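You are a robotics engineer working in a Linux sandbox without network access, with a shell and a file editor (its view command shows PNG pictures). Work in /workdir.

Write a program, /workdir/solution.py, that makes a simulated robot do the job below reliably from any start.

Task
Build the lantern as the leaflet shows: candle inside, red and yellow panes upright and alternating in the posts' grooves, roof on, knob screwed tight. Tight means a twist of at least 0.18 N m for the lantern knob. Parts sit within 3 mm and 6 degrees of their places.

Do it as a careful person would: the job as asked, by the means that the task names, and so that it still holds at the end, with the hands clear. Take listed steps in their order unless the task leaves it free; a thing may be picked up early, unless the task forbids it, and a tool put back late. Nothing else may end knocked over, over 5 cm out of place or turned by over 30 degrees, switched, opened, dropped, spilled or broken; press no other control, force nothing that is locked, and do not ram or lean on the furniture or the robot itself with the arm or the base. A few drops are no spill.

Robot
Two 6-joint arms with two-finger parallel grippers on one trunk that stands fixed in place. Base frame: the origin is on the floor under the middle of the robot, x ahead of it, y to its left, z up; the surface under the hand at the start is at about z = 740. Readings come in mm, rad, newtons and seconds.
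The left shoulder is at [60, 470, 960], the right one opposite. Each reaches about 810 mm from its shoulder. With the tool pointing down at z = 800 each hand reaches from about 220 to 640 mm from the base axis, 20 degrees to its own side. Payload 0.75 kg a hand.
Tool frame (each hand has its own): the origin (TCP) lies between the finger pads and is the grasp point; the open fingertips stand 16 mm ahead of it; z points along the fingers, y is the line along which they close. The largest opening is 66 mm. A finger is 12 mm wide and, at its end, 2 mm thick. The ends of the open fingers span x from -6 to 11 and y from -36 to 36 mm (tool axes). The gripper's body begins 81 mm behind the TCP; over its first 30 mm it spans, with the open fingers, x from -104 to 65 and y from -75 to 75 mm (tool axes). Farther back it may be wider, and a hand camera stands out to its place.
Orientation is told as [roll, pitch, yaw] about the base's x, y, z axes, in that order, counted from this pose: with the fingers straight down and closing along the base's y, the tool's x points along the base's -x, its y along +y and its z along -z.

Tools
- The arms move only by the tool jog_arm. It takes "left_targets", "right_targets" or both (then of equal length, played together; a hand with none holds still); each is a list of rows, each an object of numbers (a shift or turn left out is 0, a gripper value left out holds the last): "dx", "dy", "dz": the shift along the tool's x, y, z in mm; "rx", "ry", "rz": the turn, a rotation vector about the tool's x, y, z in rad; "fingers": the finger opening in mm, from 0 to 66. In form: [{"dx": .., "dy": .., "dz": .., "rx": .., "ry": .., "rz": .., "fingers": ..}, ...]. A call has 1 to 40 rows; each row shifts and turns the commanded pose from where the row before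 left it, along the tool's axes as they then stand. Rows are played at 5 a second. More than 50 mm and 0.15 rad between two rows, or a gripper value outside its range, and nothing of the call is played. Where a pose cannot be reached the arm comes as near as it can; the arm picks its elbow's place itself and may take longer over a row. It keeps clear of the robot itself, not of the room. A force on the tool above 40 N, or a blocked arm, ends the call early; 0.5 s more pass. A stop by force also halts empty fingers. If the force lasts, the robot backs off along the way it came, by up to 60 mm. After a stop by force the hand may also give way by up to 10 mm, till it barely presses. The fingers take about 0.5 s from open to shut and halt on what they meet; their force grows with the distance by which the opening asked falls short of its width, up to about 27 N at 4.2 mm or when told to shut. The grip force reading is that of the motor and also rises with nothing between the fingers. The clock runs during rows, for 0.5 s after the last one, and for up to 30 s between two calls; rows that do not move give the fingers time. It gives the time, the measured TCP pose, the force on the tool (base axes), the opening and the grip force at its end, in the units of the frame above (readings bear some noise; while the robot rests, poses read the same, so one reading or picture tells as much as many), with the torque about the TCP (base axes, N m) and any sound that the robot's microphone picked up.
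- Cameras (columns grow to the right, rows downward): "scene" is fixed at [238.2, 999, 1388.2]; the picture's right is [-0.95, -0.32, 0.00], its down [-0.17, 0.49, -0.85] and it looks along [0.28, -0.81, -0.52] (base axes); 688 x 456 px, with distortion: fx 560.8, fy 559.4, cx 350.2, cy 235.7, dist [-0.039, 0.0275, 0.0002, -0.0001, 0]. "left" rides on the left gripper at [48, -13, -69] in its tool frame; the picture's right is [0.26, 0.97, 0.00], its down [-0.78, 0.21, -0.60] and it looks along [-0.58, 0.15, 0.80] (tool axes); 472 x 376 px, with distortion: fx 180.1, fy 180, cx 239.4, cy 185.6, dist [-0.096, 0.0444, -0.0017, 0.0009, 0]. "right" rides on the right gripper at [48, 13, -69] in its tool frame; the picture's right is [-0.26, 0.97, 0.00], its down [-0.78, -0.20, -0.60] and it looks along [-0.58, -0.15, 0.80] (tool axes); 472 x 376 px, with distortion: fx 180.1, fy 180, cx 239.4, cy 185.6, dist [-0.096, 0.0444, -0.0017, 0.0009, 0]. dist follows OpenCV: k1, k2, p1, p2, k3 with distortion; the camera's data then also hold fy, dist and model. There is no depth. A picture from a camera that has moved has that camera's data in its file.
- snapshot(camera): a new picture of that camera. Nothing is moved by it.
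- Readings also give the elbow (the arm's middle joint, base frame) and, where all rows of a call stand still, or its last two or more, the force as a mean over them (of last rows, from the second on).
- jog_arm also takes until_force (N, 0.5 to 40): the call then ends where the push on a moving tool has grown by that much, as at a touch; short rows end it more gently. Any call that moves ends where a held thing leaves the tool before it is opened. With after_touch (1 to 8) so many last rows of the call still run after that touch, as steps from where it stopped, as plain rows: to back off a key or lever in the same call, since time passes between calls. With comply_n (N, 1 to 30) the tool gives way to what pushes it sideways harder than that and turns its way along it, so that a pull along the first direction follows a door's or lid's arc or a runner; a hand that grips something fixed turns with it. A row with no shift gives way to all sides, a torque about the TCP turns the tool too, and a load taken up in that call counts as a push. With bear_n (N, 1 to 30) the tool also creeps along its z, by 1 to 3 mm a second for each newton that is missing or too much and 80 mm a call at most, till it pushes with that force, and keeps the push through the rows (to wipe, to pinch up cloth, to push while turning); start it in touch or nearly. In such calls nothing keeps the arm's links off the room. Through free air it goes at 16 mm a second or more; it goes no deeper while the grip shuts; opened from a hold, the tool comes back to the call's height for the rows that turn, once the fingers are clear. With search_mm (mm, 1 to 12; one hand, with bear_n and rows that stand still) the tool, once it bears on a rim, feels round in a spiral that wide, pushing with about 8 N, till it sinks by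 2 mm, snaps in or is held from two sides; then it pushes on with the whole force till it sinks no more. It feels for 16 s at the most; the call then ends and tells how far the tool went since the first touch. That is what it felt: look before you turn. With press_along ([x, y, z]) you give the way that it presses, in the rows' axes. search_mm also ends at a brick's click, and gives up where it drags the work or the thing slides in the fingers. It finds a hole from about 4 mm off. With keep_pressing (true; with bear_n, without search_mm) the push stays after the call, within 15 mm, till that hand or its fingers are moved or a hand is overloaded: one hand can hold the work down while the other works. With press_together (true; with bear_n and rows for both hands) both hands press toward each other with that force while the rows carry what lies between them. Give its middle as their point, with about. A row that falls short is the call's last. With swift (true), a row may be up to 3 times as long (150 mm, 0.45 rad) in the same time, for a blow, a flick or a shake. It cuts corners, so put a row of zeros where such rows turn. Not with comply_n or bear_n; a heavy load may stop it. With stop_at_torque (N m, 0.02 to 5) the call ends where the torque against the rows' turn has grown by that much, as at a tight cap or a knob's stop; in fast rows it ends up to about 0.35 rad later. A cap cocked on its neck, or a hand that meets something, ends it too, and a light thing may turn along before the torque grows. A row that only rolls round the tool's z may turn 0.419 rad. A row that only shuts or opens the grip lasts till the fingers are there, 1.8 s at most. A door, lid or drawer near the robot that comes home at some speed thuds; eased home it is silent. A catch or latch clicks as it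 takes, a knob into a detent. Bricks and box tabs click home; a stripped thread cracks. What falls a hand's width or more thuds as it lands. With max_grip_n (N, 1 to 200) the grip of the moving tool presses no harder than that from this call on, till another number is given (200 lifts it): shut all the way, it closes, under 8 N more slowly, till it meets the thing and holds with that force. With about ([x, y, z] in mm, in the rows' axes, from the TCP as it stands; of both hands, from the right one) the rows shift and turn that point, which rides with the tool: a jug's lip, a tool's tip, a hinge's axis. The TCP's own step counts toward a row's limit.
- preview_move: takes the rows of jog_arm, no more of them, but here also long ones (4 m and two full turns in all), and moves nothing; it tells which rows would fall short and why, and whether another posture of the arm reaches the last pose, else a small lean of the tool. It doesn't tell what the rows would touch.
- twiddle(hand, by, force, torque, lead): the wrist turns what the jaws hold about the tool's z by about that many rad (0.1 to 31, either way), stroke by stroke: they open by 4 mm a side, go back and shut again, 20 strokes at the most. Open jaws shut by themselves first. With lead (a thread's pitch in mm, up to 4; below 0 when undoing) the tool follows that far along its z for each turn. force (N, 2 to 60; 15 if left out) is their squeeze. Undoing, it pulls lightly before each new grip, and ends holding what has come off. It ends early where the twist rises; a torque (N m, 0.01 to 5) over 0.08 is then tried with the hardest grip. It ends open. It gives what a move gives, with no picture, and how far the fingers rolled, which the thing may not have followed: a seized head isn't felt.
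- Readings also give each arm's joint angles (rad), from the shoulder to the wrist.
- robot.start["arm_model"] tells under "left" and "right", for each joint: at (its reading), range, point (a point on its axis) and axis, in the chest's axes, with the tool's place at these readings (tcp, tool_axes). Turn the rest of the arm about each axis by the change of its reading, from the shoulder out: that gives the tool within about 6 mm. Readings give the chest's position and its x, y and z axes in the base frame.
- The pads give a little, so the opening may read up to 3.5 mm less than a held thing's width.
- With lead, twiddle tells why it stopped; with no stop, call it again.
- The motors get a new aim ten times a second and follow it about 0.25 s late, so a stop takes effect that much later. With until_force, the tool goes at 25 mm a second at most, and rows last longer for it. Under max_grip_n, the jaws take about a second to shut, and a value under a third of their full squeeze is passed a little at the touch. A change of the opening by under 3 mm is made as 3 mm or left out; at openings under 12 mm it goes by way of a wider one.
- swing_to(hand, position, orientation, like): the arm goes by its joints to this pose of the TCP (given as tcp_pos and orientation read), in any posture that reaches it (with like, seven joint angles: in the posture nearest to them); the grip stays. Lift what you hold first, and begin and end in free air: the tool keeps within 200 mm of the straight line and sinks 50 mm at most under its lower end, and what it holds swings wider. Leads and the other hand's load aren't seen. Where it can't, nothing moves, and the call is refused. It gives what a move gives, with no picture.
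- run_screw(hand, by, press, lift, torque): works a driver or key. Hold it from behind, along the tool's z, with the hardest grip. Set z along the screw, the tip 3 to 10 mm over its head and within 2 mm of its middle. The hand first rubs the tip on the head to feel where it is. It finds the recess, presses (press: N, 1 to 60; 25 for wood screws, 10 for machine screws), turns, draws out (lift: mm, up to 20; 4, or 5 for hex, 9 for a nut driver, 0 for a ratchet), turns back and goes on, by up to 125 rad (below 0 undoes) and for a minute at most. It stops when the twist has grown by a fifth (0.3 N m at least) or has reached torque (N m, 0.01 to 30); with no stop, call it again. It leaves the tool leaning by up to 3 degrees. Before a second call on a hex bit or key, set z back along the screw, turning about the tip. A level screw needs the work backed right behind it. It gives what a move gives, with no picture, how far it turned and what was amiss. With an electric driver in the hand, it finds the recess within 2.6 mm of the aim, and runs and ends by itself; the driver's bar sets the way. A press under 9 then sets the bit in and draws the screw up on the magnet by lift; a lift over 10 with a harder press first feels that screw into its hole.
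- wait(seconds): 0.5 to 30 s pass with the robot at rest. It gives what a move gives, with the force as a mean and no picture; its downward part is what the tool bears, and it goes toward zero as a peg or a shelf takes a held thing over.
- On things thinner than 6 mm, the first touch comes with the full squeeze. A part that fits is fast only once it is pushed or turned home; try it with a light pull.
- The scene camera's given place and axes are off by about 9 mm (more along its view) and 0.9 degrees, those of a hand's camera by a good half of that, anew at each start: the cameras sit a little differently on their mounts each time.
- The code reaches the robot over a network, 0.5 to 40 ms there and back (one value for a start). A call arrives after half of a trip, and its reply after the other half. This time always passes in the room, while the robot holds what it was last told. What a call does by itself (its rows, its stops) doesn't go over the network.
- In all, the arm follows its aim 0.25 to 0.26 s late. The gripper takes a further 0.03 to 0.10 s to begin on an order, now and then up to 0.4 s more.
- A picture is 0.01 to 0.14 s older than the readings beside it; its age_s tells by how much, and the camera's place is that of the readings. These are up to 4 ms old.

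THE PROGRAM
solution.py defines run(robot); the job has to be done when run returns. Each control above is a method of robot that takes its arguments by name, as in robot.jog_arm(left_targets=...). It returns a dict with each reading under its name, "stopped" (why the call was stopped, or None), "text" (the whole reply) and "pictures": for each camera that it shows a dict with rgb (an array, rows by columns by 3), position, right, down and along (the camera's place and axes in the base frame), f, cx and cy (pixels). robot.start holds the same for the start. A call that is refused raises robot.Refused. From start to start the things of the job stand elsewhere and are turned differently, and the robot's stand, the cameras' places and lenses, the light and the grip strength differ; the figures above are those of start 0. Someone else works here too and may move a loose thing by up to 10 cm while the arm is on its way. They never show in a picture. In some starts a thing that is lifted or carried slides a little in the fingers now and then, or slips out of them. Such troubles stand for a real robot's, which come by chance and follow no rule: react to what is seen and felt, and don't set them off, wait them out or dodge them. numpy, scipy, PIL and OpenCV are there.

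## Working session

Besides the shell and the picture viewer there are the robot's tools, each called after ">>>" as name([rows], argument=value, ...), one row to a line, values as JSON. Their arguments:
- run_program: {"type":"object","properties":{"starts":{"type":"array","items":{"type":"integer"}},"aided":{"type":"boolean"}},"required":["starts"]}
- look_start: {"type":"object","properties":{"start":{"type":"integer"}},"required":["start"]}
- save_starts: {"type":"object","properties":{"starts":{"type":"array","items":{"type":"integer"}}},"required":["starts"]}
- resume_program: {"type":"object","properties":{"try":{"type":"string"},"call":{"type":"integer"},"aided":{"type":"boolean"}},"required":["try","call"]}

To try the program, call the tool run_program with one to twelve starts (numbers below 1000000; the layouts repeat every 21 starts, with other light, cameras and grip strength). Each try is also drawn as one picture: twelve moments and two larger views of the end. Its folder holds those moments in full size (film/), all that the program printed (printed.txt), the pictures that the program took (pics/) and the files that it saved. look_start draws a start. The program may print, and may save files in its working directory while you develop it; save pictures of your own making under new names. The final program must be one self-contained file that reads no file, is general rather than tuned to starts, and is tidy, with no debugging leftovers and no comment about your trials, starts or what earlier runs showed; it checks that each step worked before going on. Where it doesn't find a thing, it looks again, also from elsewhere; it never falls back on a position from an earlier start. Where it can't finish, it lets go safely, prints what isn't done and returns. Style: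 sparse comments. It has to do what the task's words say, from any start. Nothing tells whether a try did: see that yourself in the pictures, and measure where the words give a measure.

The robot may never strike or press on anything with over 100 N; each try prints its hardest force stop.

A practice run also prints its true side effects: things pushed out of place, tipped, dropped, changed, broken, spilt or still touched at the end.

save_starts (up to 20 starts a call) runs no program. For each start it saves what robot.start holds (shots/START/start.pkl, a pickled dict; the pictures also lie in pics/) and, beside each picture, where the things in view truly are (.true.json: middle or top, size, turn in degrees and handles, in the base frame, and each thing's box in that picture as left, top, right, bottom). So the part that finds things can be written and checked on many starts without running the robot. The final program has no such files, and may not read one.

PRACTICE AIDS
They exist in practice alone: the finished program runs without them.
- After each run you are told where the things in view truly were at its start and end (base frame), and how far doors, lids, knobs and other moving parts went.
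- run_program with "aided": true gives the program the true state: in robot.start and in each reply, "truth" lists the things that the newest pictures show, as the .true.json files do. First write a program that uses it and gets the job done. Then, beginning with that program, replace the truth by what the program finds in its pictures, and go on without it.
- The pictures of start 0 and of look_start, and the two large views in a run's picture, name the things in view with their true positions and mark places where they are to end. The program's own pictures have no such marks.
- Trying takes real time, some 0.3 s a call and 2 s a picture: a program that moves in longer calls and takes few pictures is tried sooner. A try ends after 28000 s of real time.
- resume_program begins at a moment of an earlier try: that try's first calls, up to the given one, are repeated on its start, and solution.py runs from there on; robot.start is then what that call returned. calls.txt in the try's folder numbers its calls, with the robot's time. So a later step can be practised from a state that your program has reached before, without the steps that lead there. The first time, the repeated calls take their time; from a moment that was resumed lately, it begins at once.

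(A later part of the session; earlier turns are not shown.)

View /workdir/tmp/a.png

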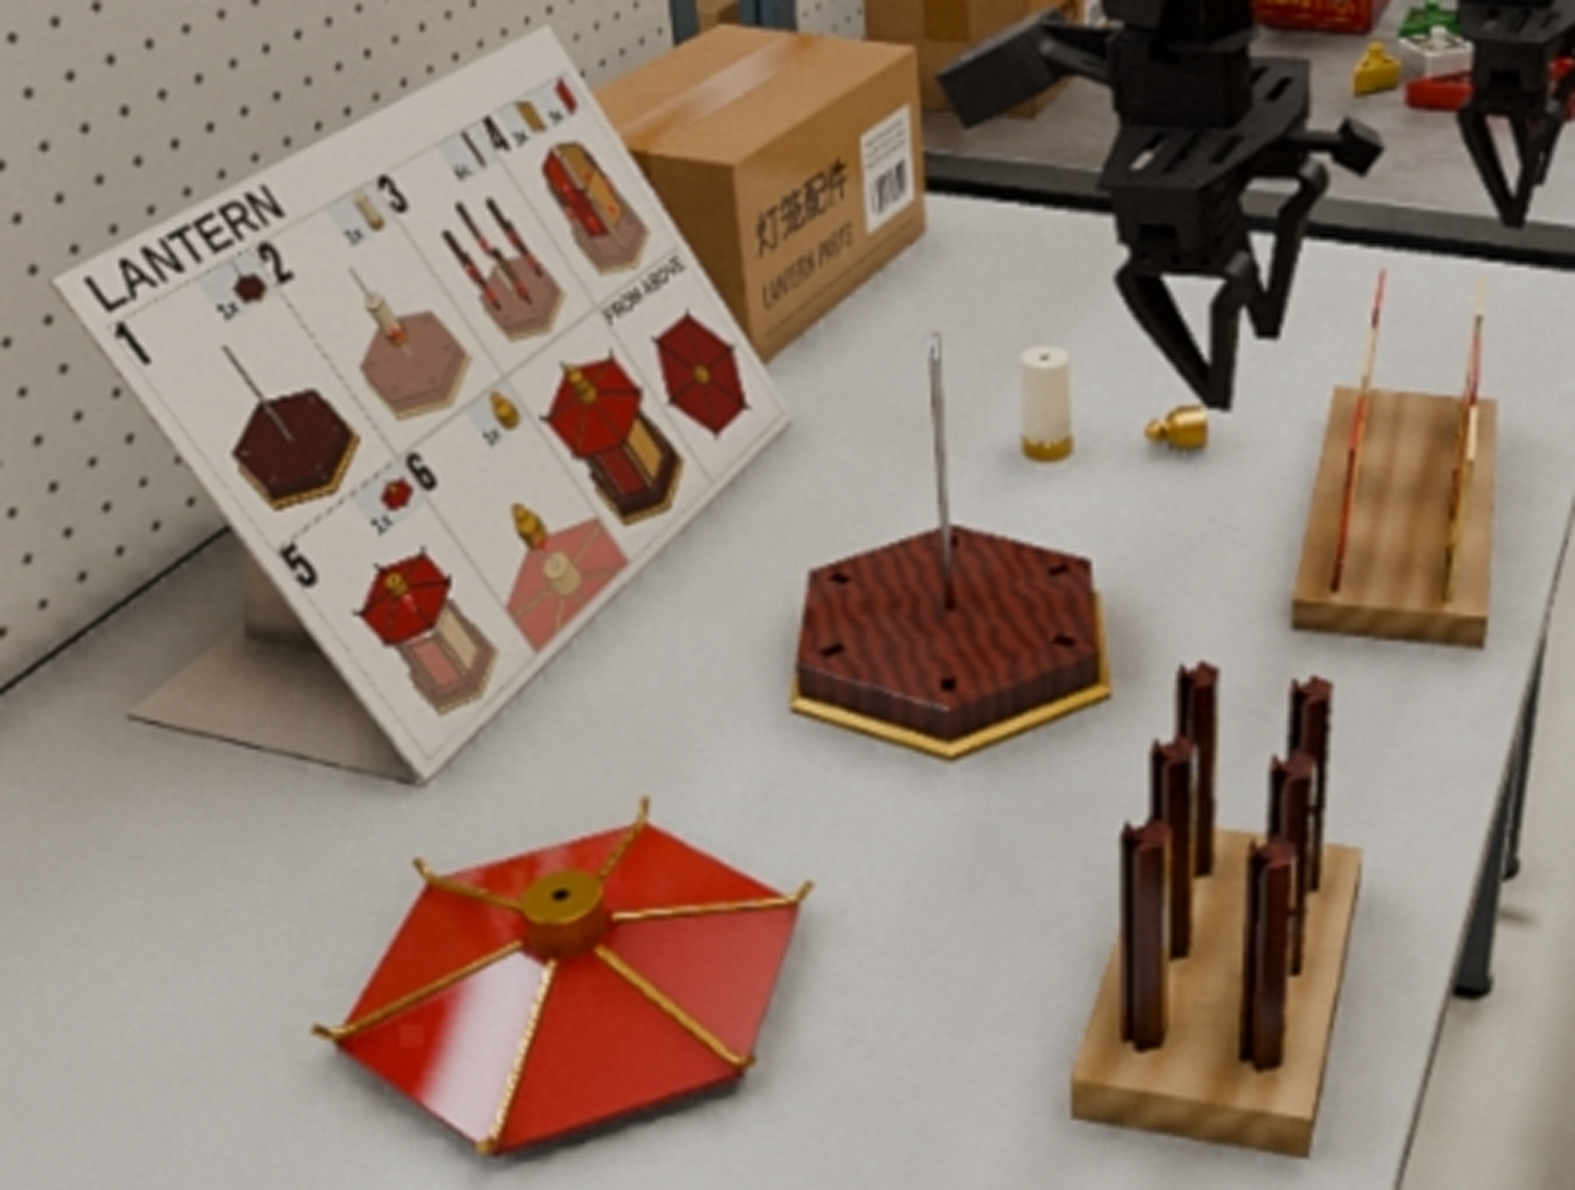

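View /workdir/tmp/sc6.png

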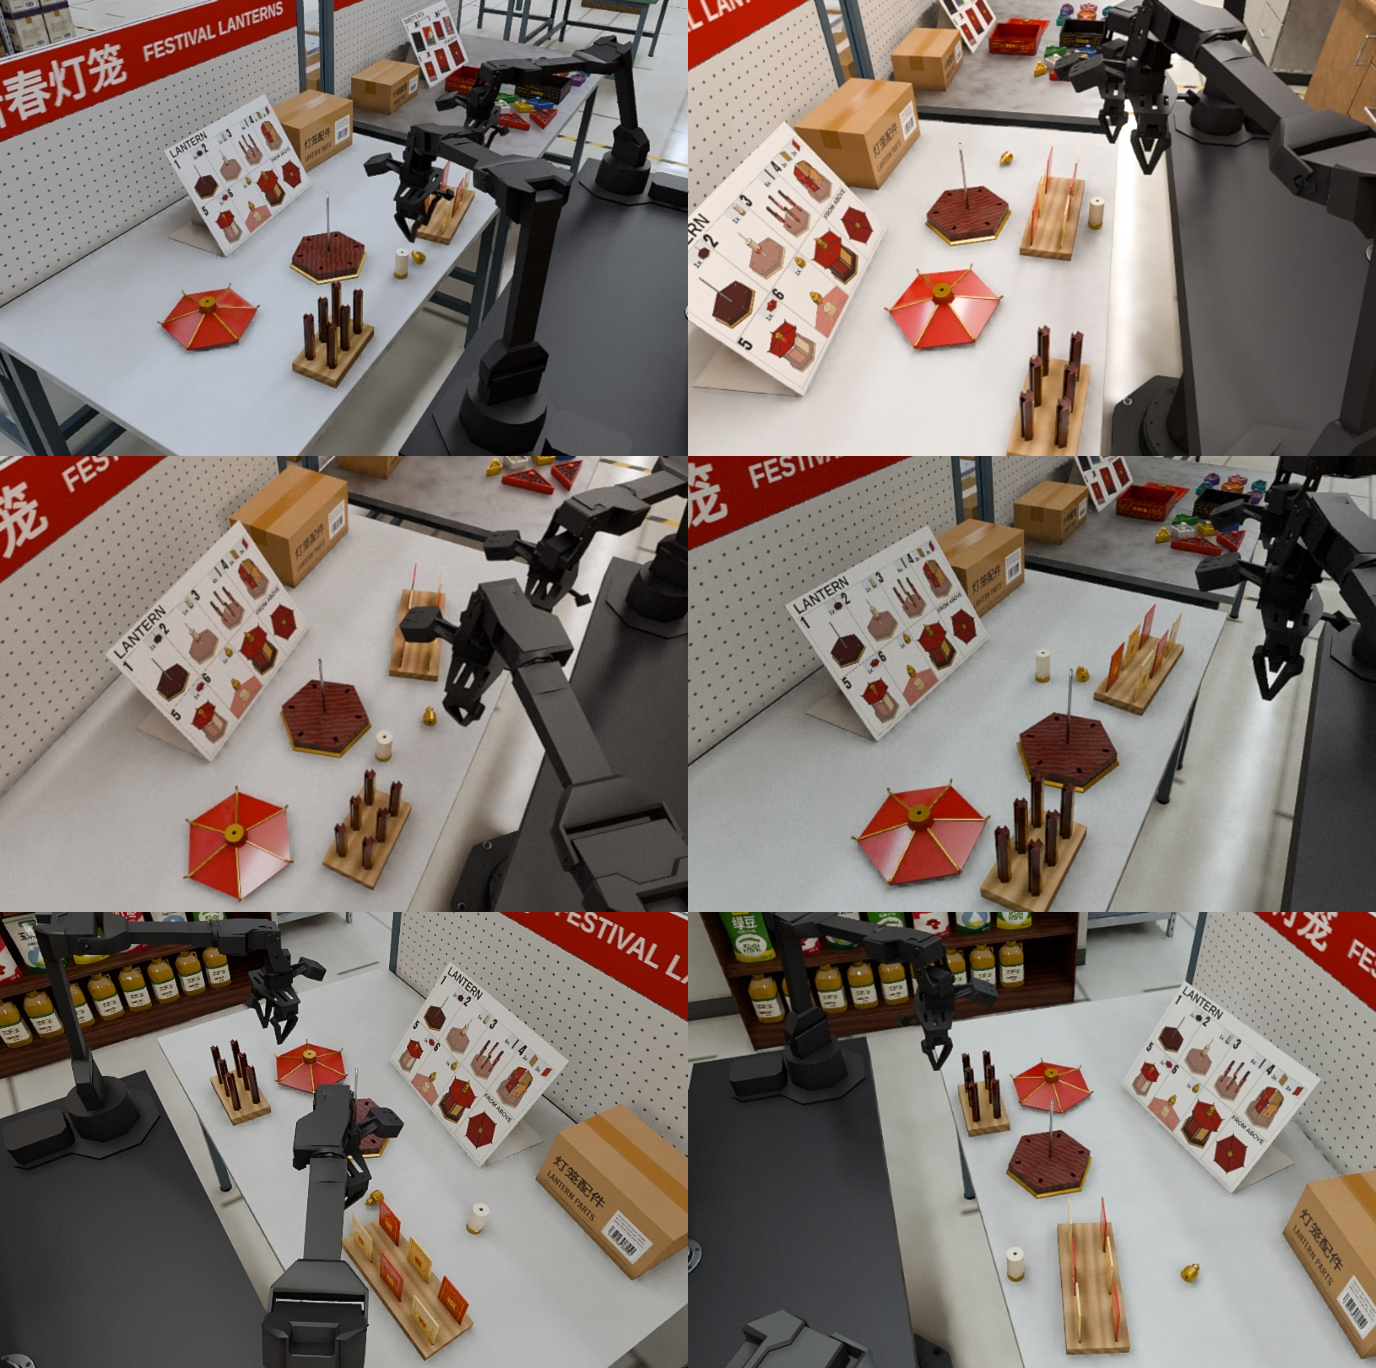

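View /workdir/tmp/sc12.png

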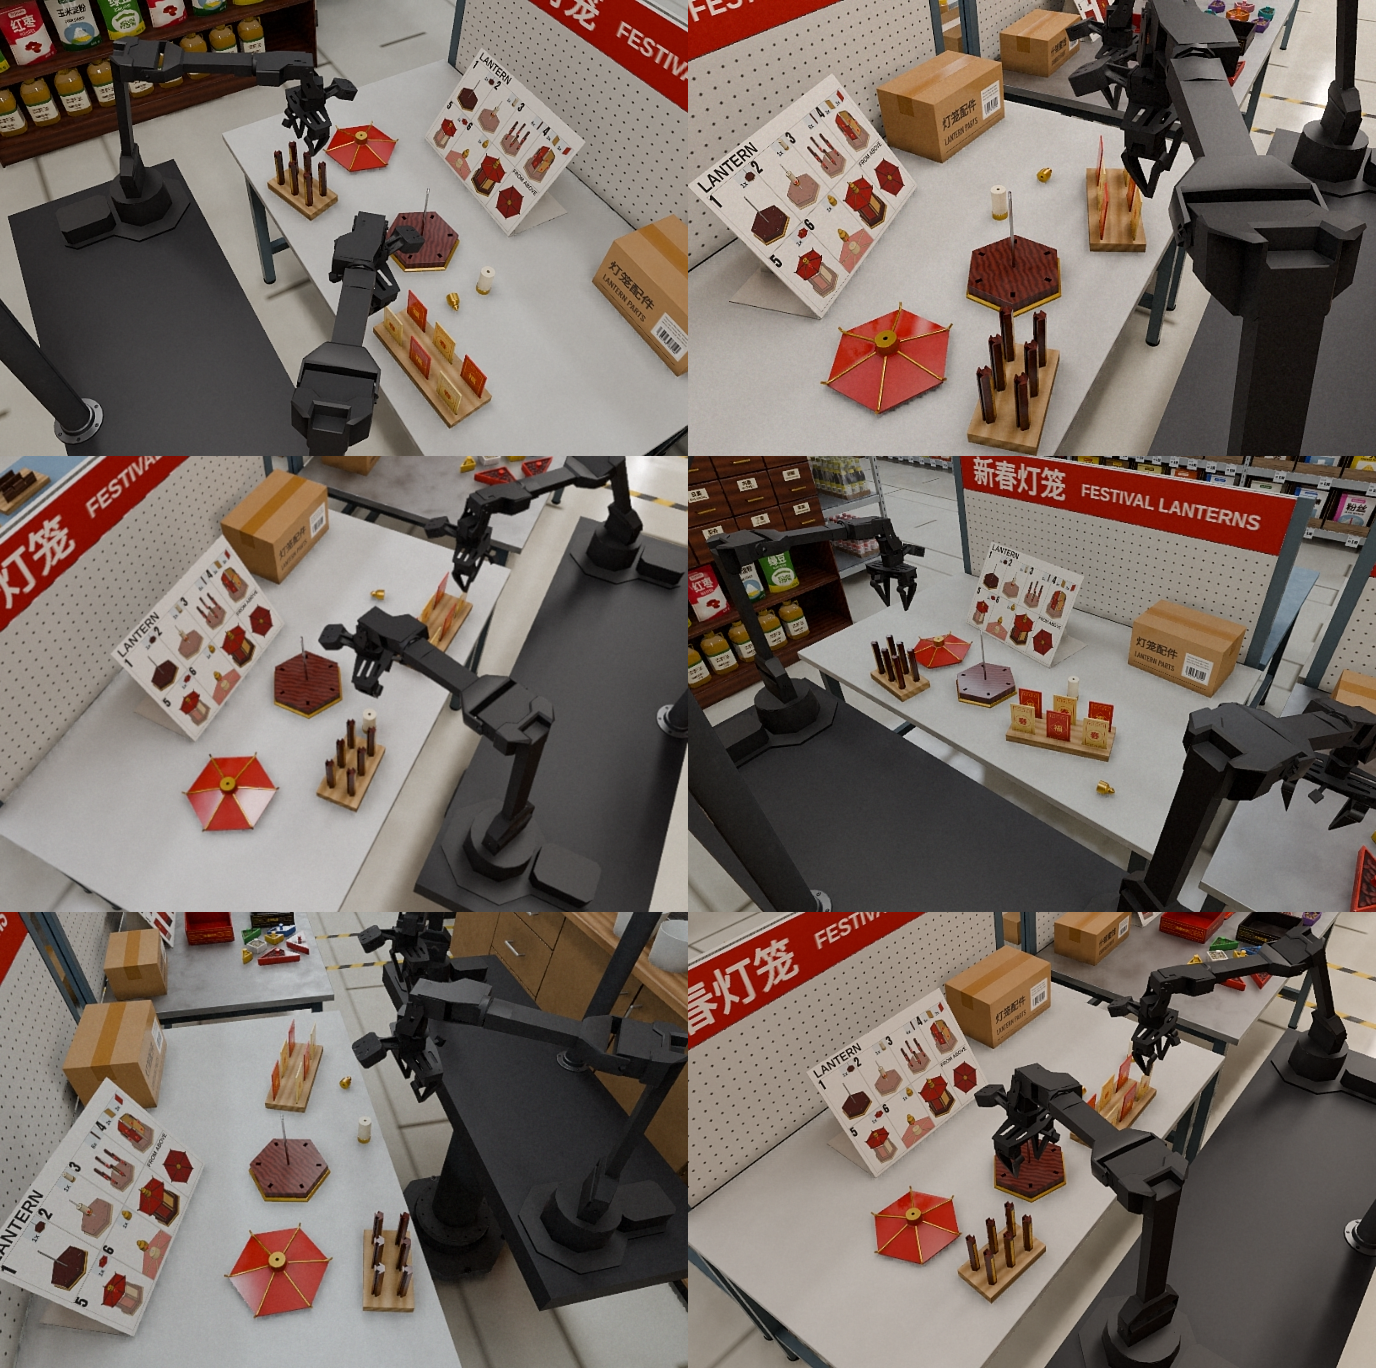

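```bash
cd /workdir; cat > solution.py <<'EOF'
import os, time, pickle, numpy as np
from scipy.spatial.transform import Rotation as Rot
R0=np.diag([-1.,1,-1])
def pose(r,h):
    return np.array(r[h+'_tcp_pos'],float), Rot.from_euler('xyz',r[h+'_orientation']).as_matrix()@R0
def run(robot):
    print(os.getcwd(), os.path.exists('/workdir/shots'), os.cpu_count())
    r=robot.start
    print(r.keys())
    print(r.get('truth'))
    def show(r,t0):
        print('  t',r['time'],r['stopped'],r['left_tcp_pos'],r['left_orientation'],r['left_wrist_force'],list(r['pictures'].keys()),round(time.time()-t0,2))
    t0=time.time(); r=robot.jog_arm(left_targets=[{}]); show(r,t0); print(r['text']); print(r.keys())
    for row in [{'dx':1}]*6+[{'dx':-1}]*8+[{'dy':2}]*4+[{'dy':-2}]*5+[{'dz':2}]*5+[{'dz':-2}]*6+[{'dx':-20},{'dx':20},{'dz':-20},{'dz':20},{}]:
        t0=time.time(); r=robot.jog_arm(left_targets=[row]); print(row,end=''); show(r,t0)
    t0=time.time(); r=robot.snapshot(camera='left'); print(r['text'],r.keys(),time.time()-t0)
    t0=time.time(); r=robot.preview_move(left_targets=[{'dx':-400}]); print(r,time.time()-t0)
    t0=time.time(); r=robot.swing_to(hand='left',position=[560,200,1000],orientation=[0,0,-0.5]); show(r,t0); print(r['text'])
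    r=robot.snapshot(camera='left')
    t0=time.time(); r=robot.swing_to(hand='left',position=[394,356,910],orientation=[0,0,0]); show(r,t0)
    r=robot.snapshot(camera='left')
    t0=time.time(); r=robot.swing_to(hand='left',position=[560,400,1000],orientation=[0,0,0]); show(r,t0)
    t0=time.time(); r=robot.swing_to(hand='left',position=[620,440,850],orientation=[0,0,0]); show(r,t0)
    r=robot.snapshot(camera='left')
    t0=time.time(); r=robot.swing_to(hand='left',position=[560,400,1000],orientation=[0,0,0]); show(r,t0)
    t0=time.time(); r=robot.swing_to(hand='left',position=[720,220,1000],orientation=[0,-0.5,-0.3]); show(r,t0)
    r=robot.snapshot(camera='left')
    r=robot.snapshot(camera='scene')
EOF
```

```text
(no output)
```

>>> run_program(starts=[0], aided=true)

```text
start 0: the program crashed; ended at 29 s after 43 calls; force stops 0; side effects: none; picture: runs/003_start0/film.png
truly, at the start (base frame, mm): lantern base middle [613.0, 146.0, 840.0], turned -8.0 degrees; battery candle middle [643.0, -92.0, 775.0], turned 0.0 degrees; lantern post middle [364.0, 408.0, 811.0], turned -175.0 degrees; lantern post middle [369.0, 354.0, 811.0], turned -175.0 degrees; lantern post middle [374.0, 299.0, 811.0], turned -175.0 degrees; lantern post middle [413.0, 413.0, 811.0], turned -175.0 degrees; lantern post middle [419.0, 358.0, 811.0], turned -175.0 degrees; lantern post middle [424.0, 304.0, 811.0], turned -175.0 degrees; yellow lantern pane middle [354.0, 11.0, 802.0], turned -82.0 degrees; red lantern pane middle [366.0, -81.0, 802.0], turned -82.0 degrees; yellow lantern pane middle [379.0, -173.0, 802.0], turned -82.0 degrees; red lantern pane middle [417.0, 20.0, 802.0], turned -82.0 degrees; yellow lantern pane middle [430.0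, -72.0, 802.0], turned -82.0 degrees; red lantern pane middle [443.0, -164.0, 802.0], turned -82.0 degrees; lantern roof middle [671.0, 443.0, 768.0], turned -77.0 degrees; lantern knob middle [564.0, -122.0, 754.0], turned 33.0 degrees
truly, at the end (base frame, mm): lantern base middle [613.0, 146.0, 840.0], turned -8.0 degrees; battery candle middle [643.0, -92.0, 775.0], turned 0.0 degrees; lantern post middle [364.0, 408.0, 811.0], turned -175.0 degrees; lantern post middle [369.0, 354.0, 811.0], turned -175.0 degrees; lantern post middle [374.0, 299.0, 811.0], turned -175.0 degrees; lantern post middle [413.0, 413.0, 811.0], turned -175.0 degrees; lantern post middle [419.0, 358.0, 811.0], turned -175.0 degrees; lantern post middle [424.0, 304.0, 811.0], turned -175.0 degrees; yellow lantern pane middle [354.0, 11.0, 802.0], turned -82.0 degrees; red lantern pane middle [366.0, -81.0, 802.0], turned -82.0 degrees; yellow lantern pane middle [379.0, -173.0, 802.0], turned -82.0 degrees; red lantern pane middle [417.0, 20.0, 802.0], turned -82.0 degrees; yellow lantern pane middle [430.0, -72.0, 802.0], turned -82.0 degrees; red lantern pane middle [443.0, -164.0, 802.0], turned -82.0 degrees; lantern roof middle [671.0, 443.0, 768.0], turned -77.0 degrees; lantern knob middle [564.0, -122.0, 754.0], turned 33.0 degrees
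4.0, 299.0, 811.0], 'size': [18.0, 21.0, 126.0], 'yaw': -175.0, 'tilt': 0, 'foot_top_z': [748.0, 874.0]}, {'name': 'lantern post', 'centre': [413.0, 413.0, 811.0], 'size': [18.0, 21.0, 126.0], 'yaw': -175.0, 'tilt': 0, 'foot_top_z': [748.0, 874.0]}, {'name': 'lantern post', 'centre': [419.0, 358.0, 811.0], 'size': [18.0, 21.0, 126.0], 'yaw': -175.0, 'tilt': 0, 'foot_top_z': [748.0, 874.0]}, {'name': 'lantern post', 'centre': [424.0, 304.0, 811.0], 'size': [18.0, 21.0, 126.0], 'yaw': -175.0, 'tilt': 0, 'foot_top_z': [748.0, 874.0]}, {'name': 'yellow lantern pane', 'centre': [354.0, 11.0, 802.0], 'size': [62.0, 3.0, 108.0], 'yaw': -82.0, 'tilt': 3, 'foot_top_z': [748.0, 856.0]}, {'name': 'red lantern pane', 'centre': [366.0, -81.0, 802.0], 'size': [62.0, 3.0, 108.0], 'yaw': -82.0, 'tilt': 3, 'foot_top_z': [748.0, 856.0]}, {'name': 'yellow lantern pane', 'centre': [379.0, -173.0, 802.0], 'size': [62.0, 3.0, 108.0], 'yaw': -82.0, 'tilt': 3, 'foot_top_z': [748.0, 856.0]}, {'name': 'red lantern pane', 'centre': [417.0, 20.0, 802.0], 'size': [62.0, 3.0, 108.0], 'yaw': -82.0, 'tilt': 3, 'foot_top_z': [748.0, 856.0]}, {'name': 'yellow lantern pane', 'centre': [430.0, -72.0, 802.0], 'size': [62.0, 3.0, 108.0], 'yaw': -82.0, 'tilt': 3, 'foot_top_z': [748.0, 856.0]}, {'name': 'red lantern pane', 'centre': [443.0, -164.0, 802.0], 'size': [62.0, 3.0, 108.0], 'yaw': -82.0, 'tilt': 3, 'foot_top_z': [748.0, 856.0]}, {'name': 'lantern roof', 'centre': [671.0, 443.0, 768.0], 'size': [224.0, 196.0, 56.0], 'yaw': -77.0, 'tilt': 0, 'foot_top_z': [740.0, 796.0]}, {'name': 'lantern knob', 'centre': [564.0, -122.0, 754.0], 'size': [29.0, 29.0, 40.0], 'yaw': 33.0, 'tilt': 90, 'foot_top_z': [740.0, 769.0]}], 'pictures': {}} 0.12364768981933594
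Traceback (most recent call last):
  File "solution.py", line 18, in run
    t0=time.time(); r=robot.swing_to(hand='left',position=[560,200,1000],orientation=[0,0,-0.5]); show(r,t0); print(r['text'])
                      ~~~~~~~~~~~~~~^^^^^^^^^^^^^^^^^^^^^^^^^^^^^^^^^^^^^^^^^^^^^^^^^^^^^^^^^^^^
Refused: it found no way there; nothing moved
```

```bash
cd /workdir; ls -R runs/003_start0 | head -40; cut -c1-420 runs/003_start0/printed.txt; head -5 runs/003_start0/calls.txt
```

```text
runs/003_start0:
calls.txt
film
film.png
pics
printed.txt
solution.py

runs/003_start0/film:
00_0s.png
01_5s.png
02_5s.png
03_10s.png
04_10s.png
05_15s.png
06_15s.png
07_20s.png
08_20s.png
09_26s.png
10_26s.png
11_29s.png

runs/003_start0/pics:
000_left.json
000_left.png
000_right.json
000_right.png
000_scene.json
000_scene.png
046_left.json
046_left.png
/workdir/runs/003_start0 True 2
dict_keys(['stopped', 'text', 'time', 'left_tcp_pos', 'left_orientation', 'left_wrist_force', 'left_moment', 'left_grip_width', 'left_grip_force', 'left_joint angles', 'left_elbow', 'right_tcp_pos', 'right_orientation', 'right_wrist_force', 'right_moment', 'right_grip_width', 'right_grip_force', 'right_joint angles', 'right_elbow', 'chest position', 'chest axes', 'truth', 'pictures', 'arm_model'])
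[{'name': 'lantern base', 'centre': [613.0, 146.0, 840.0], 'size': [200.0, 173.0, 200.0], 'yaw': -8.0, 'tilt': 0, 'foot_top_z': [740.0, 940.0]}, {'name': 'battery candle', 'centre': [643.0, -92.0, 775.0], 'size': [34.0, 34.0, 70.0], 'yaw': 0.0, 'tilt': 0, 'foot_top_z': [740.0, 810.0]}, {'name': 'lantern post', 'centre': [364.0, 408.0, 811.0], 'size': [18.0, 21.0, 126.0], 'yaw': -175.0, 'tilt': 0, 'foot_top_z': [748.0
  t 0.8 None [425.6, 254.3, 1013.9] [0.01, 0.02, -0.004] [1.7, -0.7, 0.6] [] 0.52
time: 0.8
left_tcp_pos: [425.6, 254.3, 1013.9]
left_orientation: [0.01, 0.02, -0.004]
left_wrist_force: [1.7, -0.7, 0.6]
left_mean force: [0.92, -0.25, 0.4]
left_moment: [-0.01, 0.11, -0.01]
left_grip_width: 65.9
left_grip_force: 0.0
left_joint angles: [0.532, 0.243, 0.0, 1.405, 0.0, 1.515, 0.529]
left_elbow: [172.0, 404.1, 1237.0]
right_tcp_pos: [347.5, -51.7, 980.6]
right_orientation: [-0.021, 0.014, 0.005]
right_wrist_force: [-2.3, -2.3, -1.1]
right_mean force: [-1.45, -2.0, -1.1]
right_moment: [0.06, -0.14, -0.03]
right_grip_width: 65.9
right_grip_force: 0.1
right_joint angles: [0.969, 0.574, 0.0, 0.997, 0.0, 1.599, 0.962]
right_elbow: [180.9, -295.0, 1179.9]
left joints allow a turn about the tool's z of: [3.491, -2.443]
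chest position: [0.1, -0.0, 959.9]
chest axes: [[1.0, 0.0, 0.0], [0.0, 1.0, 0.0], [0.0, 0.0, 1.0]]
dict_keys(['stopped', 'text', 'time', 'left_tcp_pos', 'left_orientation', 'left_wrist_force', 'left_mean force', 'left_moment', 'left_grip_width', 'left_grip_force', 'left_joint angles', 'left_elbow', 'right_tcp_pos', 'right_orientation', 'right_wrist_force', 'right_mean force', 'right_moment', 'right_grip_width', 'right_grip_force', 'right_joint angles', 'right_elbow', "left joints allow a turn about the tool's z of
{'dx': 1}  t 1.5 None [425.7, 254.2, 1013.9] [0.011, 0.018, -0.003] [4.5, -1.1, 1.0] [] 0.46
{'dx': 1}  t 2.2 None [425.9, 254.1, 1013.9] [0.011, 0.018, -0.003] [5.5, -3.4, 4.0] [] 0.47
{'dx': 1}  t 3.0 None [425.1, 254.5, 1012.3] [0.012, 0.021, -0.004] [8.5, -4.5, 1.7] [] 0.46
{'dx': 1}  t 3.7 None [424.9, 254.5, 1011.3] [0.012, 0.021, -0.004] [8.4, -3.9, 2.2] [] 0.49
{'dx': 1}  t 4.4 None [423.3, 254.6, 1009.6] [0.014, 0.025, -0.004] [10.5, -4.0, 2.0] [] 0.47
{'dx': 1}  t 5.1 None [421.5, 254.7, 1010.0] [0.016, 0.026, -0.003] [10.5, -4.4, 1.8] [] 0.49
{'dx': -1}  t 5.9 None [421.4, 254.7, 1009.9] [0.016, 0.026, -0.003] [0.6, -0.4, -2.0] [] 1.0
{'dx': -1}  t 6.6 None [421.3, 254.8, 1009.9] [0.016, 0.026, -0.003] [-0.7, 1.3, -1.8] [] 0.47
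{'dx': -1}  t 7.3 None [421.3, 254.8, 1009.9] [0.016, 0.026, -0.003] [-1.5, 0.6, -2.4] [] 0.49
{'dx': -1}  t 8.1 None [422.2, 254.9, 1011.5] [0.014, 0.023, -0.004] [-4.7, 3.5, -4.3] [] 0.47
{'dx': -1}  t 8.8 None [422.5, 254.7, 1012.0] [0.012, 0.021, -0.004] [-5.7, 3.1, -3.3] [] 0.5
{'dx': -1}  t 9.5 None [423.5, 254.1, 1013.9] [0.01, 0.019, -0.004] [-6.9, 2.7, -3.2] [] 0.49
{'dx': -1}  t 10.2 None [423.9, 253.7, 1014.8] [0.011, 0.017, -0.003] [-7.8, 4.0, -2.9] [] 0.5
{'dx': -1}  t 11.0 None [424.6, 253.4, 1014.7] [0.011, 0.017, -0.003] [-8.3, 4.5, -2.6] [] 0.71
{'dy': 2}  t 11.7 None [425.0, 254.2, 1014.6] [0.011, 0.017, -0.002] [-4.8, 1.3, -1.2] [] 0.5
{'dy': 2}  t 12.4 None [425.8, 256.1, 1014.6] [0.009, 0.017, -0.002] [-1.6, -0.3, -0.6] [] 0.49
{'dy': 2}  t 13.2 None [426.9, 257.4, 1014.7] [0.009, 0.015, -0.002] [4.3, -2.6, 1.6] [] 0.51
{'dy': 2}  t 13.9 None [427.9, 259.3, 1014.2] [0.009, 0.015, -0.002] [4.2, -3.0, 2.4] [] 0.49
{'dy': -2}  t 14.6 None [428.0, 259.3, 1014.0] [0.009, 0.015, -0.002] [1.8, -1.1, 1.8] [] 0.49
{'dy': -2}  t 15.3 None [428.0, 259.3, 1014.0] [0.009, 0.015, -0.002] [-0.2, 0.8, 0.4] [] 0.5
{'dy': -2}  t 16.1 None [426.6, 258.2, 1014.0] [0.011, 0.017, -0.003] [-4.7, 3.5, -2.2] [] 0.74
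{'dy': -2}  t 16.8 None [426.4, 256.7, 1014.7] [0.011, 0.017, -0.003] [-7.9, 4.8, -3.5] [] 0.54
{'dy': -2}  t 17.5 None [426.3, 254.5, 1014.5] [0.009, 0.017, -0.003] [-7.3, 4.9, -2.7] [] 0.58
{'dz': 2}  t 18.3 None [426.9, 253.9, 1013.9] [0.009, 0.015, -0.003] [-4.8, 3.3, -1.0] [] 0.65
{'dz': 2}  t 19.0 None [427.8, 253.5, 1014.0] [0.005, 0.011, -0.003] [0.1, -0.2, 2.3] [] 0.63
{'dz': 2}  t 19.7 None [428.6, 253.1, 1013.8] [0.004, 0.007, -0.004] [1.8, 0.7, 4.0] [] 0.64
{'dz': 2}  t 20.4 None [428.1, 253.3, 1010.7] [0.004, 0.007, -0.004] [2.2, 0.0, 3.8] [] 0.61
{'dz': 2}  t 21.2 None [429.0, 252.9, 1009.4] [0.003, 0.005, -0.004] [0.1, -0.2, 4.0] [] 1.0
{'dz': -2}  t 21.9 None [428.2, 253.2, 1008.5] [0.005, 0.009, -0.004] [-1.3, 1.2, 1.1] [] 0.59
{'dz': -2}  t 22.6 None [427.0, 253.8, 1008.6] [0.009, 0.016, -0.003] [-3.4, 3.4, -0.8] [] 0.57
{'dz': -2}  t 23.4 None [426.4, 254.3, 1009.8] [0.01, 0.019, -0.004] [-6.5, 5.1, -3.1] [] 0.6
{'dz': -2}  t 24.1 None [426.0, 254.5, 1010.1] [0.012, 0.021, -0.004] [-6.1, 3.8, -2.6] [] 0.6
{'dz': -2}  t 24.8 None [426.4, 254.3, 1012.5] [0.012, 0.019, -0.004] [-6.1, 5.2, -2.7] [] 0.63
{'dz': -2}  t 25.5 None [426.6, 254.2, 1015.1] [0.01, 0.019, -0.004] [-6.2, 5.1, -3.2] [] 0.58
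{'dx': -20}  t 26.4 None [444.9, 251.3, 1016.2] [0.011, 0.017, -0.002] [-8.9, 4.1, -3.1] [] 1.13
{'dx': 20}  t 27.1 None [431.2, 251.7, 1011.5] [0.016, 0.026, -0.005] [10.2, -5.0, 2.5] [] 0.6
{'dz': -20}  t 27.8 None [428.3, 253.3, 1026.3] [0.021, 0.035, -0.003] [-0.1, 0.6, -4.2] [] 0.59
{'dz': 20}  t 28.6 None [429.9, 252.3, 1012.9] [0.016, 0.024, -0.004] [9.3, -5.0, 1.9] [] 0.6
{}  t 29.3 None [430.0, 252.3, 1012.2] [0.016, 0.024, -0.004] [8.9, -6.2, 1.1] [] 0.57
taken dict_keys(['stopped', 'text', 'taken', 'truth', 'pictures']) 0.646979570388794
{'stopped': None, 'text': 'left hand would fall short: row 1 (row 1: the arm is stretched; short by 270.0 mm and 0.0 rad; no clear posture reaches the last pose from here)', 'left hand would fall short': 'row 1 (row 1: the arm is stretched; short by 270.0 mm and 0.0 rad; no clear posture reaches the last pose from here)', 'truth': [{'name': 'lantern base', 'centre': [613.0, 146.0, 840.0], 'size': [200.0, 173.0, 200.0
Traceback (most recent call last):
  File "solution.py", line 18, in run
    t0=time.time(); r=robot.swing_to(hand='left',position=[560,200,1000],orientation=[0,0,-0.5]); show(r,t0); print(r['text'])
                      ~~~~~~~~~~~~~~^^^^^^^^^^^^^^^^^^^^^^^^^^^^^^^^^^^^^^^^^^^^^^^^^^^^^^^^^^^^
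Refused: it found no way there; nothing moved
1 0.8 s jog_arm
2 1.5 s jog_arm
3 2.2 s jog_arm
4 3.0 s jog_arm
5 3.7 s jog_arm
```

```bash
cd /workdir; mkdir -p dev; cat > dev/kin.py <<'EOF'
import numpy as np, pickle, time, cv2
from scipy.spatial.transform import Rotation as Rot
R0=np.diag([-1.,1,-1])
SG={'left':-1,'right':1}
def rx(a): c,s=np.cos(a),np.sin(a); return np.array([[1,0,0],[0,c,-s],[0,s,c]])
def ry(a): c,s=np.cos(a),np.sin(a); return np.array([[c,0,s],[0,1,0],[-s,0,c]])
def rz(a): c,s=np.cos(a),np.sin(a); return np.array([[c,-s,0],[s,c,0],[0,0,1]])
def rpy(o): return rz(o[2])@ry(o[1])@rx(o[0])@R0
def to_rpy(R): return Rot.from_matrix(R@R0).as_euler('xyz')
def pose(r,h): return np.array(r[h+'_tcp_pos'],float), rpy(r[h+'_orientation'])
def joints(r,h):
    q=np.array(r[h+'_joint angles'],float)[[0,1,3,4,5,6]]
    q[[0,3,5]]*=SG[h]; return q
def shoulder(h): return np.array([60.,-470*SG[h],960])
UA=np.array([59.55,0,300.]); FA=300.; TL=199.7
def fk(q,h,full=False):
    R1=rz(q[0]); R2=R1@ry(q[1]); e=shoulder(h)+R2@UA
    R3=R2@ry(q[2]); w=e+R3[:,2]*FA
    R4=R3@rz(q[3]); R5=R4@ry(q[4]); R6=R5@rz(q[5])
    p=w+R6[:,2]*TL
    if full: return p,R6,[(shoulder(h),R1[:,2]),(shoulder(h),R2[:,1]),(e,R3[:,1]),(w,R4[:,2]),(w,R5[:,1]),(w,R6[:,2])]
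    return p,R6
def wrap(a): return (a+np.pi)%(2*np.pi)-np.pi
def ik(p,R,h,like=None):
    w=p-R[:,2]*TL-shoulder(h); a=np.arctan2(w[1],w[0]); r=np.hypot(w[0],w[1]); d=np.hypot(r,w[2])
    L=np.linalg.norm(UA); o=np.arctan2(UA[0],UA[2])
    c=(d*d-L*L-FA*FA)/(2*L*FA)
    if c>1: return None
    b=np.arccos(c); q3=b+o
    q2=np.arctan2(r,w[2])-np.arctan2(FA*np.sin(b),L+FA*np.cos(b))-o
    M=(rz(a)@ry(q2+q3)).T@R
    q5=np.arccos(np.clip(M[2,2],-1,1)); q4=np.arctan2(M[1,2],M[0,2]); q6=np.arctan2(M[2,1],-M[2,0])
    q=np.array([a,q2,q3,q4,q5,q6])
    if like is not None:
        alt=np.array([a,q2,q3,wrap(q4+np.pi),-q5,wrap(q6+np.pi)])
        if np.abs(alt-like).sum()<np.abs(q-like).sum(): q=alt
    return q
def q7(q,h):
    q=np.array(q,float); q[[0,3,5]]*=SG[h]; return [q[0],q[1],0,q[2],q[3],q[4],q[5]]
def rv(R): return Rot.from_matrix(R).as_rotvec()
def mat(v): return Rot.from_rotvec(v).as_matrix()
def radial(p,h,tilt=0,spin=0):
    d=np.array(p)-shoulder(h); return rz(np.arctan2(d[1],d[0]))@ry(-tilt)@R0@rz(spin)
class Rec:
    def __init__(s,robot): s.robot=robot; s.log=[('start',{},robot.start)]; s.start=robot.start; s.last=robot.start; s.cmd={}; s.Refused=robot.Refused
    def __getattr__(s,n):
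        def f(**k):
            r=getattr(s.robot,n)(**k); s.log.append((n,k,r,{h:(p.copy(),R.copy()) for h,(p,R) in s.cmd.items()}))
            if 'time' in r and 'left_tcp_pos' in r: s.last=r
            return r
        return f
    def save(s): pickle.dump(s.log,open('log.pkl','wb'))
    def swing(s,h,p,R):
        p=np.array(p,float); q=ik(p,R,h); s.cmd[h]=(p,R)
        return s.swing_to(hand=h,position=p.tolist(),orientation=to_rpy(R).tolist(),like=[float(x) for x in q7(q,h)])
    def rows(s,h,p,R=None,step=40,ang=.14,n=None):
        p0,Ra=s.cmd[h]; p=np.array(p,float); R=Ra if R is None else R
        v=rv(Ra.T@R); n=n or max(1,int(np.ceil(max(np.linalg.norm(p-p0)/step,np.linalg.norm(v)/ang))))
        out=[]
        for i in range(n):
            d=(Ra@mat(v*i/n)).T@(p-p0)/n
            out.append(dict(zip(['dx','dy','dz','rx','ry','rz'],map(float,[*d,*(v/n)]))))
        s.cmd[h]=(p,R); return out
    def go(s,h,p,R=None,step=40,ang=.14,n=None,extra=[],**k):
        return s.jog_arm(**{h+'_targets':s.rows(h,p,R,step,ang,n)+extra},**k)
EOF
python3 - <<'EOF'
import sys; sys.path.insert(0,'/workdir/dev')
from kin import *
for i in range(0,20,3):
    d=pickle.load(open(f'/workdir/shots/{i}/start.pkl','rb'))
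    for h in SG:
        q=joints(d,h); p,R=pose(d,h); pf,Rf=fk(q,h)
        am=d['arm_model'][h]; qa=np.array(am['at'])[[0,1,3,4,5,6]]; qa[[0,3,5]]*=SG[h]
        c=d['pictures'][h]
        C=np.c_[c['right'],c['down'],c['along']]
        print(i,h,(pf-p).round(1),rv(R.T@Rf).round(4),(fk(qa,h)[0]-np.array(am['tcp'])-[0,0,960]).round(1),(ik(p,R,h)-q).round(4),(R.T@(c['position']-p)).round(1),(R.T@C)[:,2].round(3),c['f'],c['cx'],c['cy'],d['chest position'])
EOF
cat > solution.py <<'EOF'
import sys; sys.path.insert(0,'/workdir/dev')
from kin import *
def run(robot):
    b=Rec(robot); np.set_printoptions(precision=3,suppress=True,linewidth=200)
    try:
        def look(h,p,R,sw=False):
            t0=time.time()
            r=b.swing(h,p,R) if sw else b.go(h,p,R)
            print(len(b.log),h,r['time'],r['stopped'],pose(r,h)[0]-p,ik(np.array(p,float),R,h)-joints(r,h),round(time.time()-t0,1))
            b.snapshot(camera=h)
        h='left'
        look(h,[425,254,1015],rpy([0,0,0]),True)
        look(h,[394,356,930],rpy([0,0,0]))
        look(h,[430,356,900],rpy([0,0.3,0]))
        look(h,[394,380,900],rpy([0,0.3,1.2]))
        look(h,[500,400,960],rpy([0,0,0]))
        look(h,[600,440,850],rpy([0,0,0]))
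        look(h,[500,300,1000],rpy([0,0,-.3]))
        look(h,[530,200,860],rpy([0,0,-.5]))
        look(h,[540,200,800],rpy([0,0,-.5]))
        look(h,[520,300,1000],rpy([0,-.3,-.3]))
        look(h,[720,260,1000],rpy([0,-.6,-.3]))
        look(h,[400,400,1050],rpy([0,0,0]))
        h='right'
        look(h,[350,-50,980],rpy([0,0,0]),True)
        look(h,[330,-120,900],rpy([0,0,0]))
        look(h,[450,-200,950],rpy([0,0,0]))
        look(h,[530,-200,900],rpy([0,0,0.5]))
        look(h,[545,-150,800],rpy([0,-.2,0.5]))
        look(h,[600,-120,850],rpy([0,-.4,0.5]))
        look(h,[500,-200,1000],rpy([0,0,0.5]))
        b.snapshot(camera='scene')
    finally: b.save()
EOF
```

```text
0 left [ 0.4 -0.   0.2] [ 0.0009 -0.0005 -0.0012] [-0.1 -0.   0.1] [-0.0007 -0.0006  0.0014  0.0005  0.0001  0.0005] [ 48.  -12.3 -68.5] [-0.576  0.153  0.803] 180.1 239.4 185.6 [0.1, -0.0, 959.9]
0 right [-0.3  0.2 -0.6] [ 0.001   0.0019 -0.0019] [-0.   0.   0.1] [-0.0003 -0.0017  0.0008 -0.001  -0.0011  0.0016] [ 47.5  12.7 -68.4] [-0.575 -0.153  0.804] 180.1 239.4 185.6 [0.1, -0.0, 959.9]
3 left [-0.3 -0.3 -0.4] [-0.0005  0.0016  0.0009] [-0. -0. -0.] [ 0.0008 -0.0011  0.0001  0.0005 -0.0006 -0.0002] [ 48.  -12.  -68.2] [-0.576  0.153  0.803] 180.1 239.4 185.6 [-0.1, 0.1, 960.1]
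3 right [-0.4  0.3 -0.2] [-0.0006  0.0019 -0.0017] [-0.1 -0.   0. ] [-0.0003 -0.0005  0.0002 -0.0019 -0.0003  0.0016] [ 47.5  13.  -68.7] [-0.576 -0.151  0.803] 180.1 239.4 185.6 [-0.1, 0.1, 960.1]
6 left [0.  0.2 0.2] [0.0005 0.0016 0.0009] [-0.1  0.   0.1] [-0.0011 -0.0001  0.0007  0.0014 -0.0015 -0.0023] [ 47.9 -11.7 -68.4] [-0.575  0.152  0.804] 180.1 239.4 185.6 [0.1, 0.1, 959.8]
6 right [ 0.4 -0.1  1. ] [-0.0032 -0.001   0.0001] [-0.1 -0.   0. ] [ 0.0013  0.0019  0.0002 -0.0011  0.0011  0.0012] [ 47.6  12.8 -68.4] [-0.576 -0.152  0.803] 180.1 239.4 185.6 [0.1, 0.1, 959.8]
9 left [-0.1  0.4  0.2] [-0.0003  0.0019 -0.0001] [-0.1 -0.   0.1] [-0.0009  0.0004 -0.      0.0015 -0.0016 -0.0004] [ 47.9 -12.  -68.6] [-0.576  0.151  0.803] 180.1 239.4 185.6 [-0.2, -0.0, 960.0]
9 right [ 0.1  0.1 -0.1] [-0.0004  0.0015 -0.0001] [-0.1 -0.   0. ] [ 0.0007 -0.0007  0.0008 -0.0014 -0.0007  0.0007] [ 47.5  12.8 -68.4] [-0.577 -0.153  0.802] 180.1 239.4 185.6 [-0.2, -0.0, 960.0]
12 left [-0.1  0.3 -0.2] [-0.      0.0004 -0.0013] [-0.1  0.   0. ] [-0.0006  0.0003 -0.0011  0.0001  0.0004  0.0007] [ 47.9 -11.7 -68.5] [-0.577  0.155  0.802] 180.1 239.4 185.6 [-0.0, -0.1, 959.8]
12 right [ 0.3  0.3 -0.1] [-0.0011 -0.0005 -0.0019] [0. 0. 0.] [ 0.0002 -0.0008  0.0009 -0.0002  0.0011  0.0021] [ 47.6  12.6 -68.4] [-0.577 -0.151  0.803] 180.1 239.4 185.6 [-0.0, -0.1, 959.8]
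15 left [-0.  -0.1  0.5] [-0.0001 -0.0017  0.001 ] [-0.1 -0.  -0. ] [ 0.0004  0.0014  0.     -0.0002  0.0003 -0.0005] [ 47.1 -11.8 -67.4] [-0.578  0.153  0.801] 180.1 239.4 185.6 [0.1, -0.1, 960.2]
15 right [0.2 0.1 0.3] [ 0.0012  0.0002 -0.0008] [-0.   0.1  0. ] [-0.0009  0.0002  0.001   0.0012 -0.0009 -0.0006] [ 47.4  13.  -68.6] [-0.577 -0.153  0.802] 180.1 239.4 185.6 [0.1, -0.1, 960.2]
18 left [ 0.2 -0.4  0.2] [ 0.0009  0.0017 -0.0011] [-0.1 -0.   0. ] [-0.0002 -0.0018  0.0021  0.0016 -0.0015  0.001 ] [ 47.5 -12.3 -68.6] [-0.576  0.151  0.803] 180.1 239.4 185.6 [0.1, -0.1, 960.1]
18 right [-0.2  0.2 -0. ] [ 0.0002 -0.0001 -0.0001] [-0.1 -0.1  0. ] [-0.0003  0.0009 -0.0013  0.0001  0.0005 -0.0003] [ 47.5  12.9 -68.2] [-0.577 -0.155  0.802] 180.1 239.4 185.6 [0.1, -0.1, 960.1]
```

>>> run_program(starts=[0], aided=true)

```text
start 0: the program crashed; ended at 17 s after 21 calls; force stops 0; side effects: none; picture: runs/004_start0/film.png
truly, at the start (base frame, mm): lantern base middle [613.0, 146.0, 840.0], turned -8.0 degrees; battery candle middle [643.0, -92.0, 775.0], turned 0.0 degrees; lantern post middle [364.0, 408.0, 811.0], turned -175.0 degrees; lantern post middle [369.0, 354.0, 811.0], turned -175.0 degrees; lantern post middle [374.0, 299.0, 811.0], turned -175.0 degrees; lantern post middle [413.0, 413.0, 811.0], turned -175.0 degrees; lantern post middle [419.0, 358.0, 811.0], turned -175.0 degrees; lantern post middle [424.0, 304.0, 811.0], turned -175.0 degrees; yellow lantern pane middle [354.0, 11.0, 802.0], turned -82.0 degrees; red lantern pane middle [366.0, -81.0, 802.0], turned -82.0 degrees; yellow lantern pane middle [379.0, -173.0, 802.0], turned -82.0 degrees; red lantern pane middle [417.0, 20.0, 802.0], turned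 -82.0 degrees; yellow lantern pane middle [430.0, -72.0, 802.0], turned -82.0 degrees; red lantern pane middle [443.0, -164.0, 802.0], turned -82.0 degrees; lantern roof middle [671.0, 443.0, 768.0], turned -77.0 degrees; lantern knob middle [564.0, -122.0, 754.0], turned 33.0 degrees
truly, at the end (base frame, mm): lantern base middle [613.0, 146.0, 840.0], turned -8.0 degrees; battery candle middle [643.0, -92.0, 775.0], turned 0.0 degrees; lantern post middle [364.0, 408.0, 811.0], turned -175.0 degrees; lantern post middle [369.0, 354.0, 811.0], turned -175.0 degrees; lantern post middle [374.0, 299.0, 811.0], turned -175.0 degrees; lantern post middle [413.0, 413.0, 811.0], turned -175.0 degrees; lantern post middle [419.0, 358.0, 811.0], turned -175.0 degrees; lantern post middle [424.0, 304.0, 811.0], turned -175.0 degrees; yellow lantern pane middle [354.0, 11.0, 802.0], turned -82.0 degrees; red lantern pane middle [366.0, -81.0, 802.0], turned -82.0 degrees; yellow lantern pane middle [379.0, -173.0, 802.0], turned -82.0 degrees; red lantern pane middle [417.0, 20.0, 802.0], turned -82.0 degrees; yellow lantern pane middle [430.0, -72.0, 802.0], turned -82.0 degrees; red lantern pane middle [443.0, -164.0, 802.0], turned -82.0 degrees; lantern roof middle [671.0, 443.0, 768.0], turned -77.0 degrees; lantern knob middle [564.0, -122.0, 754.0], turned 33.0 degrees
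2 left 0.8 None [ 0.6  0.2 -8.2] [-0.002 -0.018 -0.002  0.    -0.002 -0.005] 0.7
4 left 2.1 None [-1.1 -1.  -8.3] [ 0.004 -0.024  0.002  0.    -0.001  0.004] 1.1
6 left 3.3 None [-5.4  0.8 -5.7] [ 0.004 -0.003 -0.021 -0.005  0.007  0.005] 0.9
8 left 5.7 None [-2.2  0.4 -8.9] [-0.    -0.027  0.001 -0.002 -0.005 -0.016] 1.9
10 left 8.0 None [-4.4  1.  -8.5] [-0.001 -0.008 -0.015  0.002 -0.003  0.011] 1.7
12 left 9.4 None [-7.7 -0.7 -8.9] [ 0.003 -0.005 -0.021  0.002 -0.006  0.008] 1.0
14 left 11.1 None [ -2.6   1.6 -19.7] [-0.002 -0.027 -0.023  0.002  0.007 -0.006] 1.4
16 left 12.7 None [-5.7  4.5 -9.1] [-0.001 -0.008 -0.017  0.    -0.008  0.005] 1.1
18 left 13.7 None [12.  -7.3 32.2] [-0.001  0.045  0.025  0.003  0.001  0.005] 1.0
20 left 15.4 None [  0.6  -2.1 -16. ] [ 0.004 -0.031 -0.002 -0.001  0.004 -0.002] 1.6
Traceback (most recent call last):
  File "solution.py", line 22, in run
    look(h,[720,260,1000],rpy([0,-.6,-.3]))
    ~~~~^^^^^^^^^^^^^^^^^^^^^^^^^^^^^^^^^^^
  File "solution.py", line 9, in look
    print(len(b.log),h,r['time'],r['stopped'],pose(r,h)[0]-p,ik(np.array(p,float),R,h)-joints(r,h),round(time.time()-t0,1))
                                                             ~~~~~~~~~~~~~~~~~~~~~~~~~^~~~~~~~~~~~
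TypeError: unsupported operand type(s) for -: 'NoneType' and 'float'
```

```bash
cd /workdir; cat > dev/mont.py <<'EOF'
import sys,cv2,numpy as np
def mont(ims,out,cols=3,s=1.0,labels=None):
    L=[cv2.resize(a,None,fx=s,fy=s,interpolation=cv2.INTER_CUBIC) if s!=1 else a.copy() for a in ims]
    H=max(a.shape[0] for a in L); W=max(a.shape[1] for a in L)
    rows=(len(L)+cols-1)//cols; M=np.zeros((rows*H,cols*W,3),np.uint8)
    for i,a in enumerate(L):
        if labels: cv2.putText(a,str(labels[i]),(3,14),0,.5,(0,255,0),1)
        M[i//cols*H:i//cols*H+a.shape[0],i%cols*W:i%cols*W+a.shape[1]]=a
    cv2.imwrite(out,M)
if __name__=='__main__':
    cols=int(sys.argv[1]); s=float(sys.argv[2]); fs=sys.argv[3:]
    mont([cv2.imread(f) for f in fs],'/workdir/tmp/m.png',cols,s,[f.split('/')[-1] for f in fs])
EOF
ls runs/004_start0/pics/*.png; python3 dev/mont.py 3 1.1 $(ls runs/004_start0/pics/*left.png | tail -9)
```

```text
runs/004_start0/pics/000_left.png
runs/004_start0/pics/000_right.png
runs/004_start0/pics/000_scene.png
runs/004_start0/pics/002_left.png
runs/004_start0/pics/004_left.png
runs/004_start0/pics/006_left.png
runs/004_start0/pics/009_left.png
runs/004_start0/pics/011_left.png
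runs/004_start0/pics/013_left.png
runs/004_start0/pics/016_left.png
runs/004_start0/pics/018_left.png
runs/004_start0/pics/020_left.png
runs/004_start0/pics/022_left.png
```

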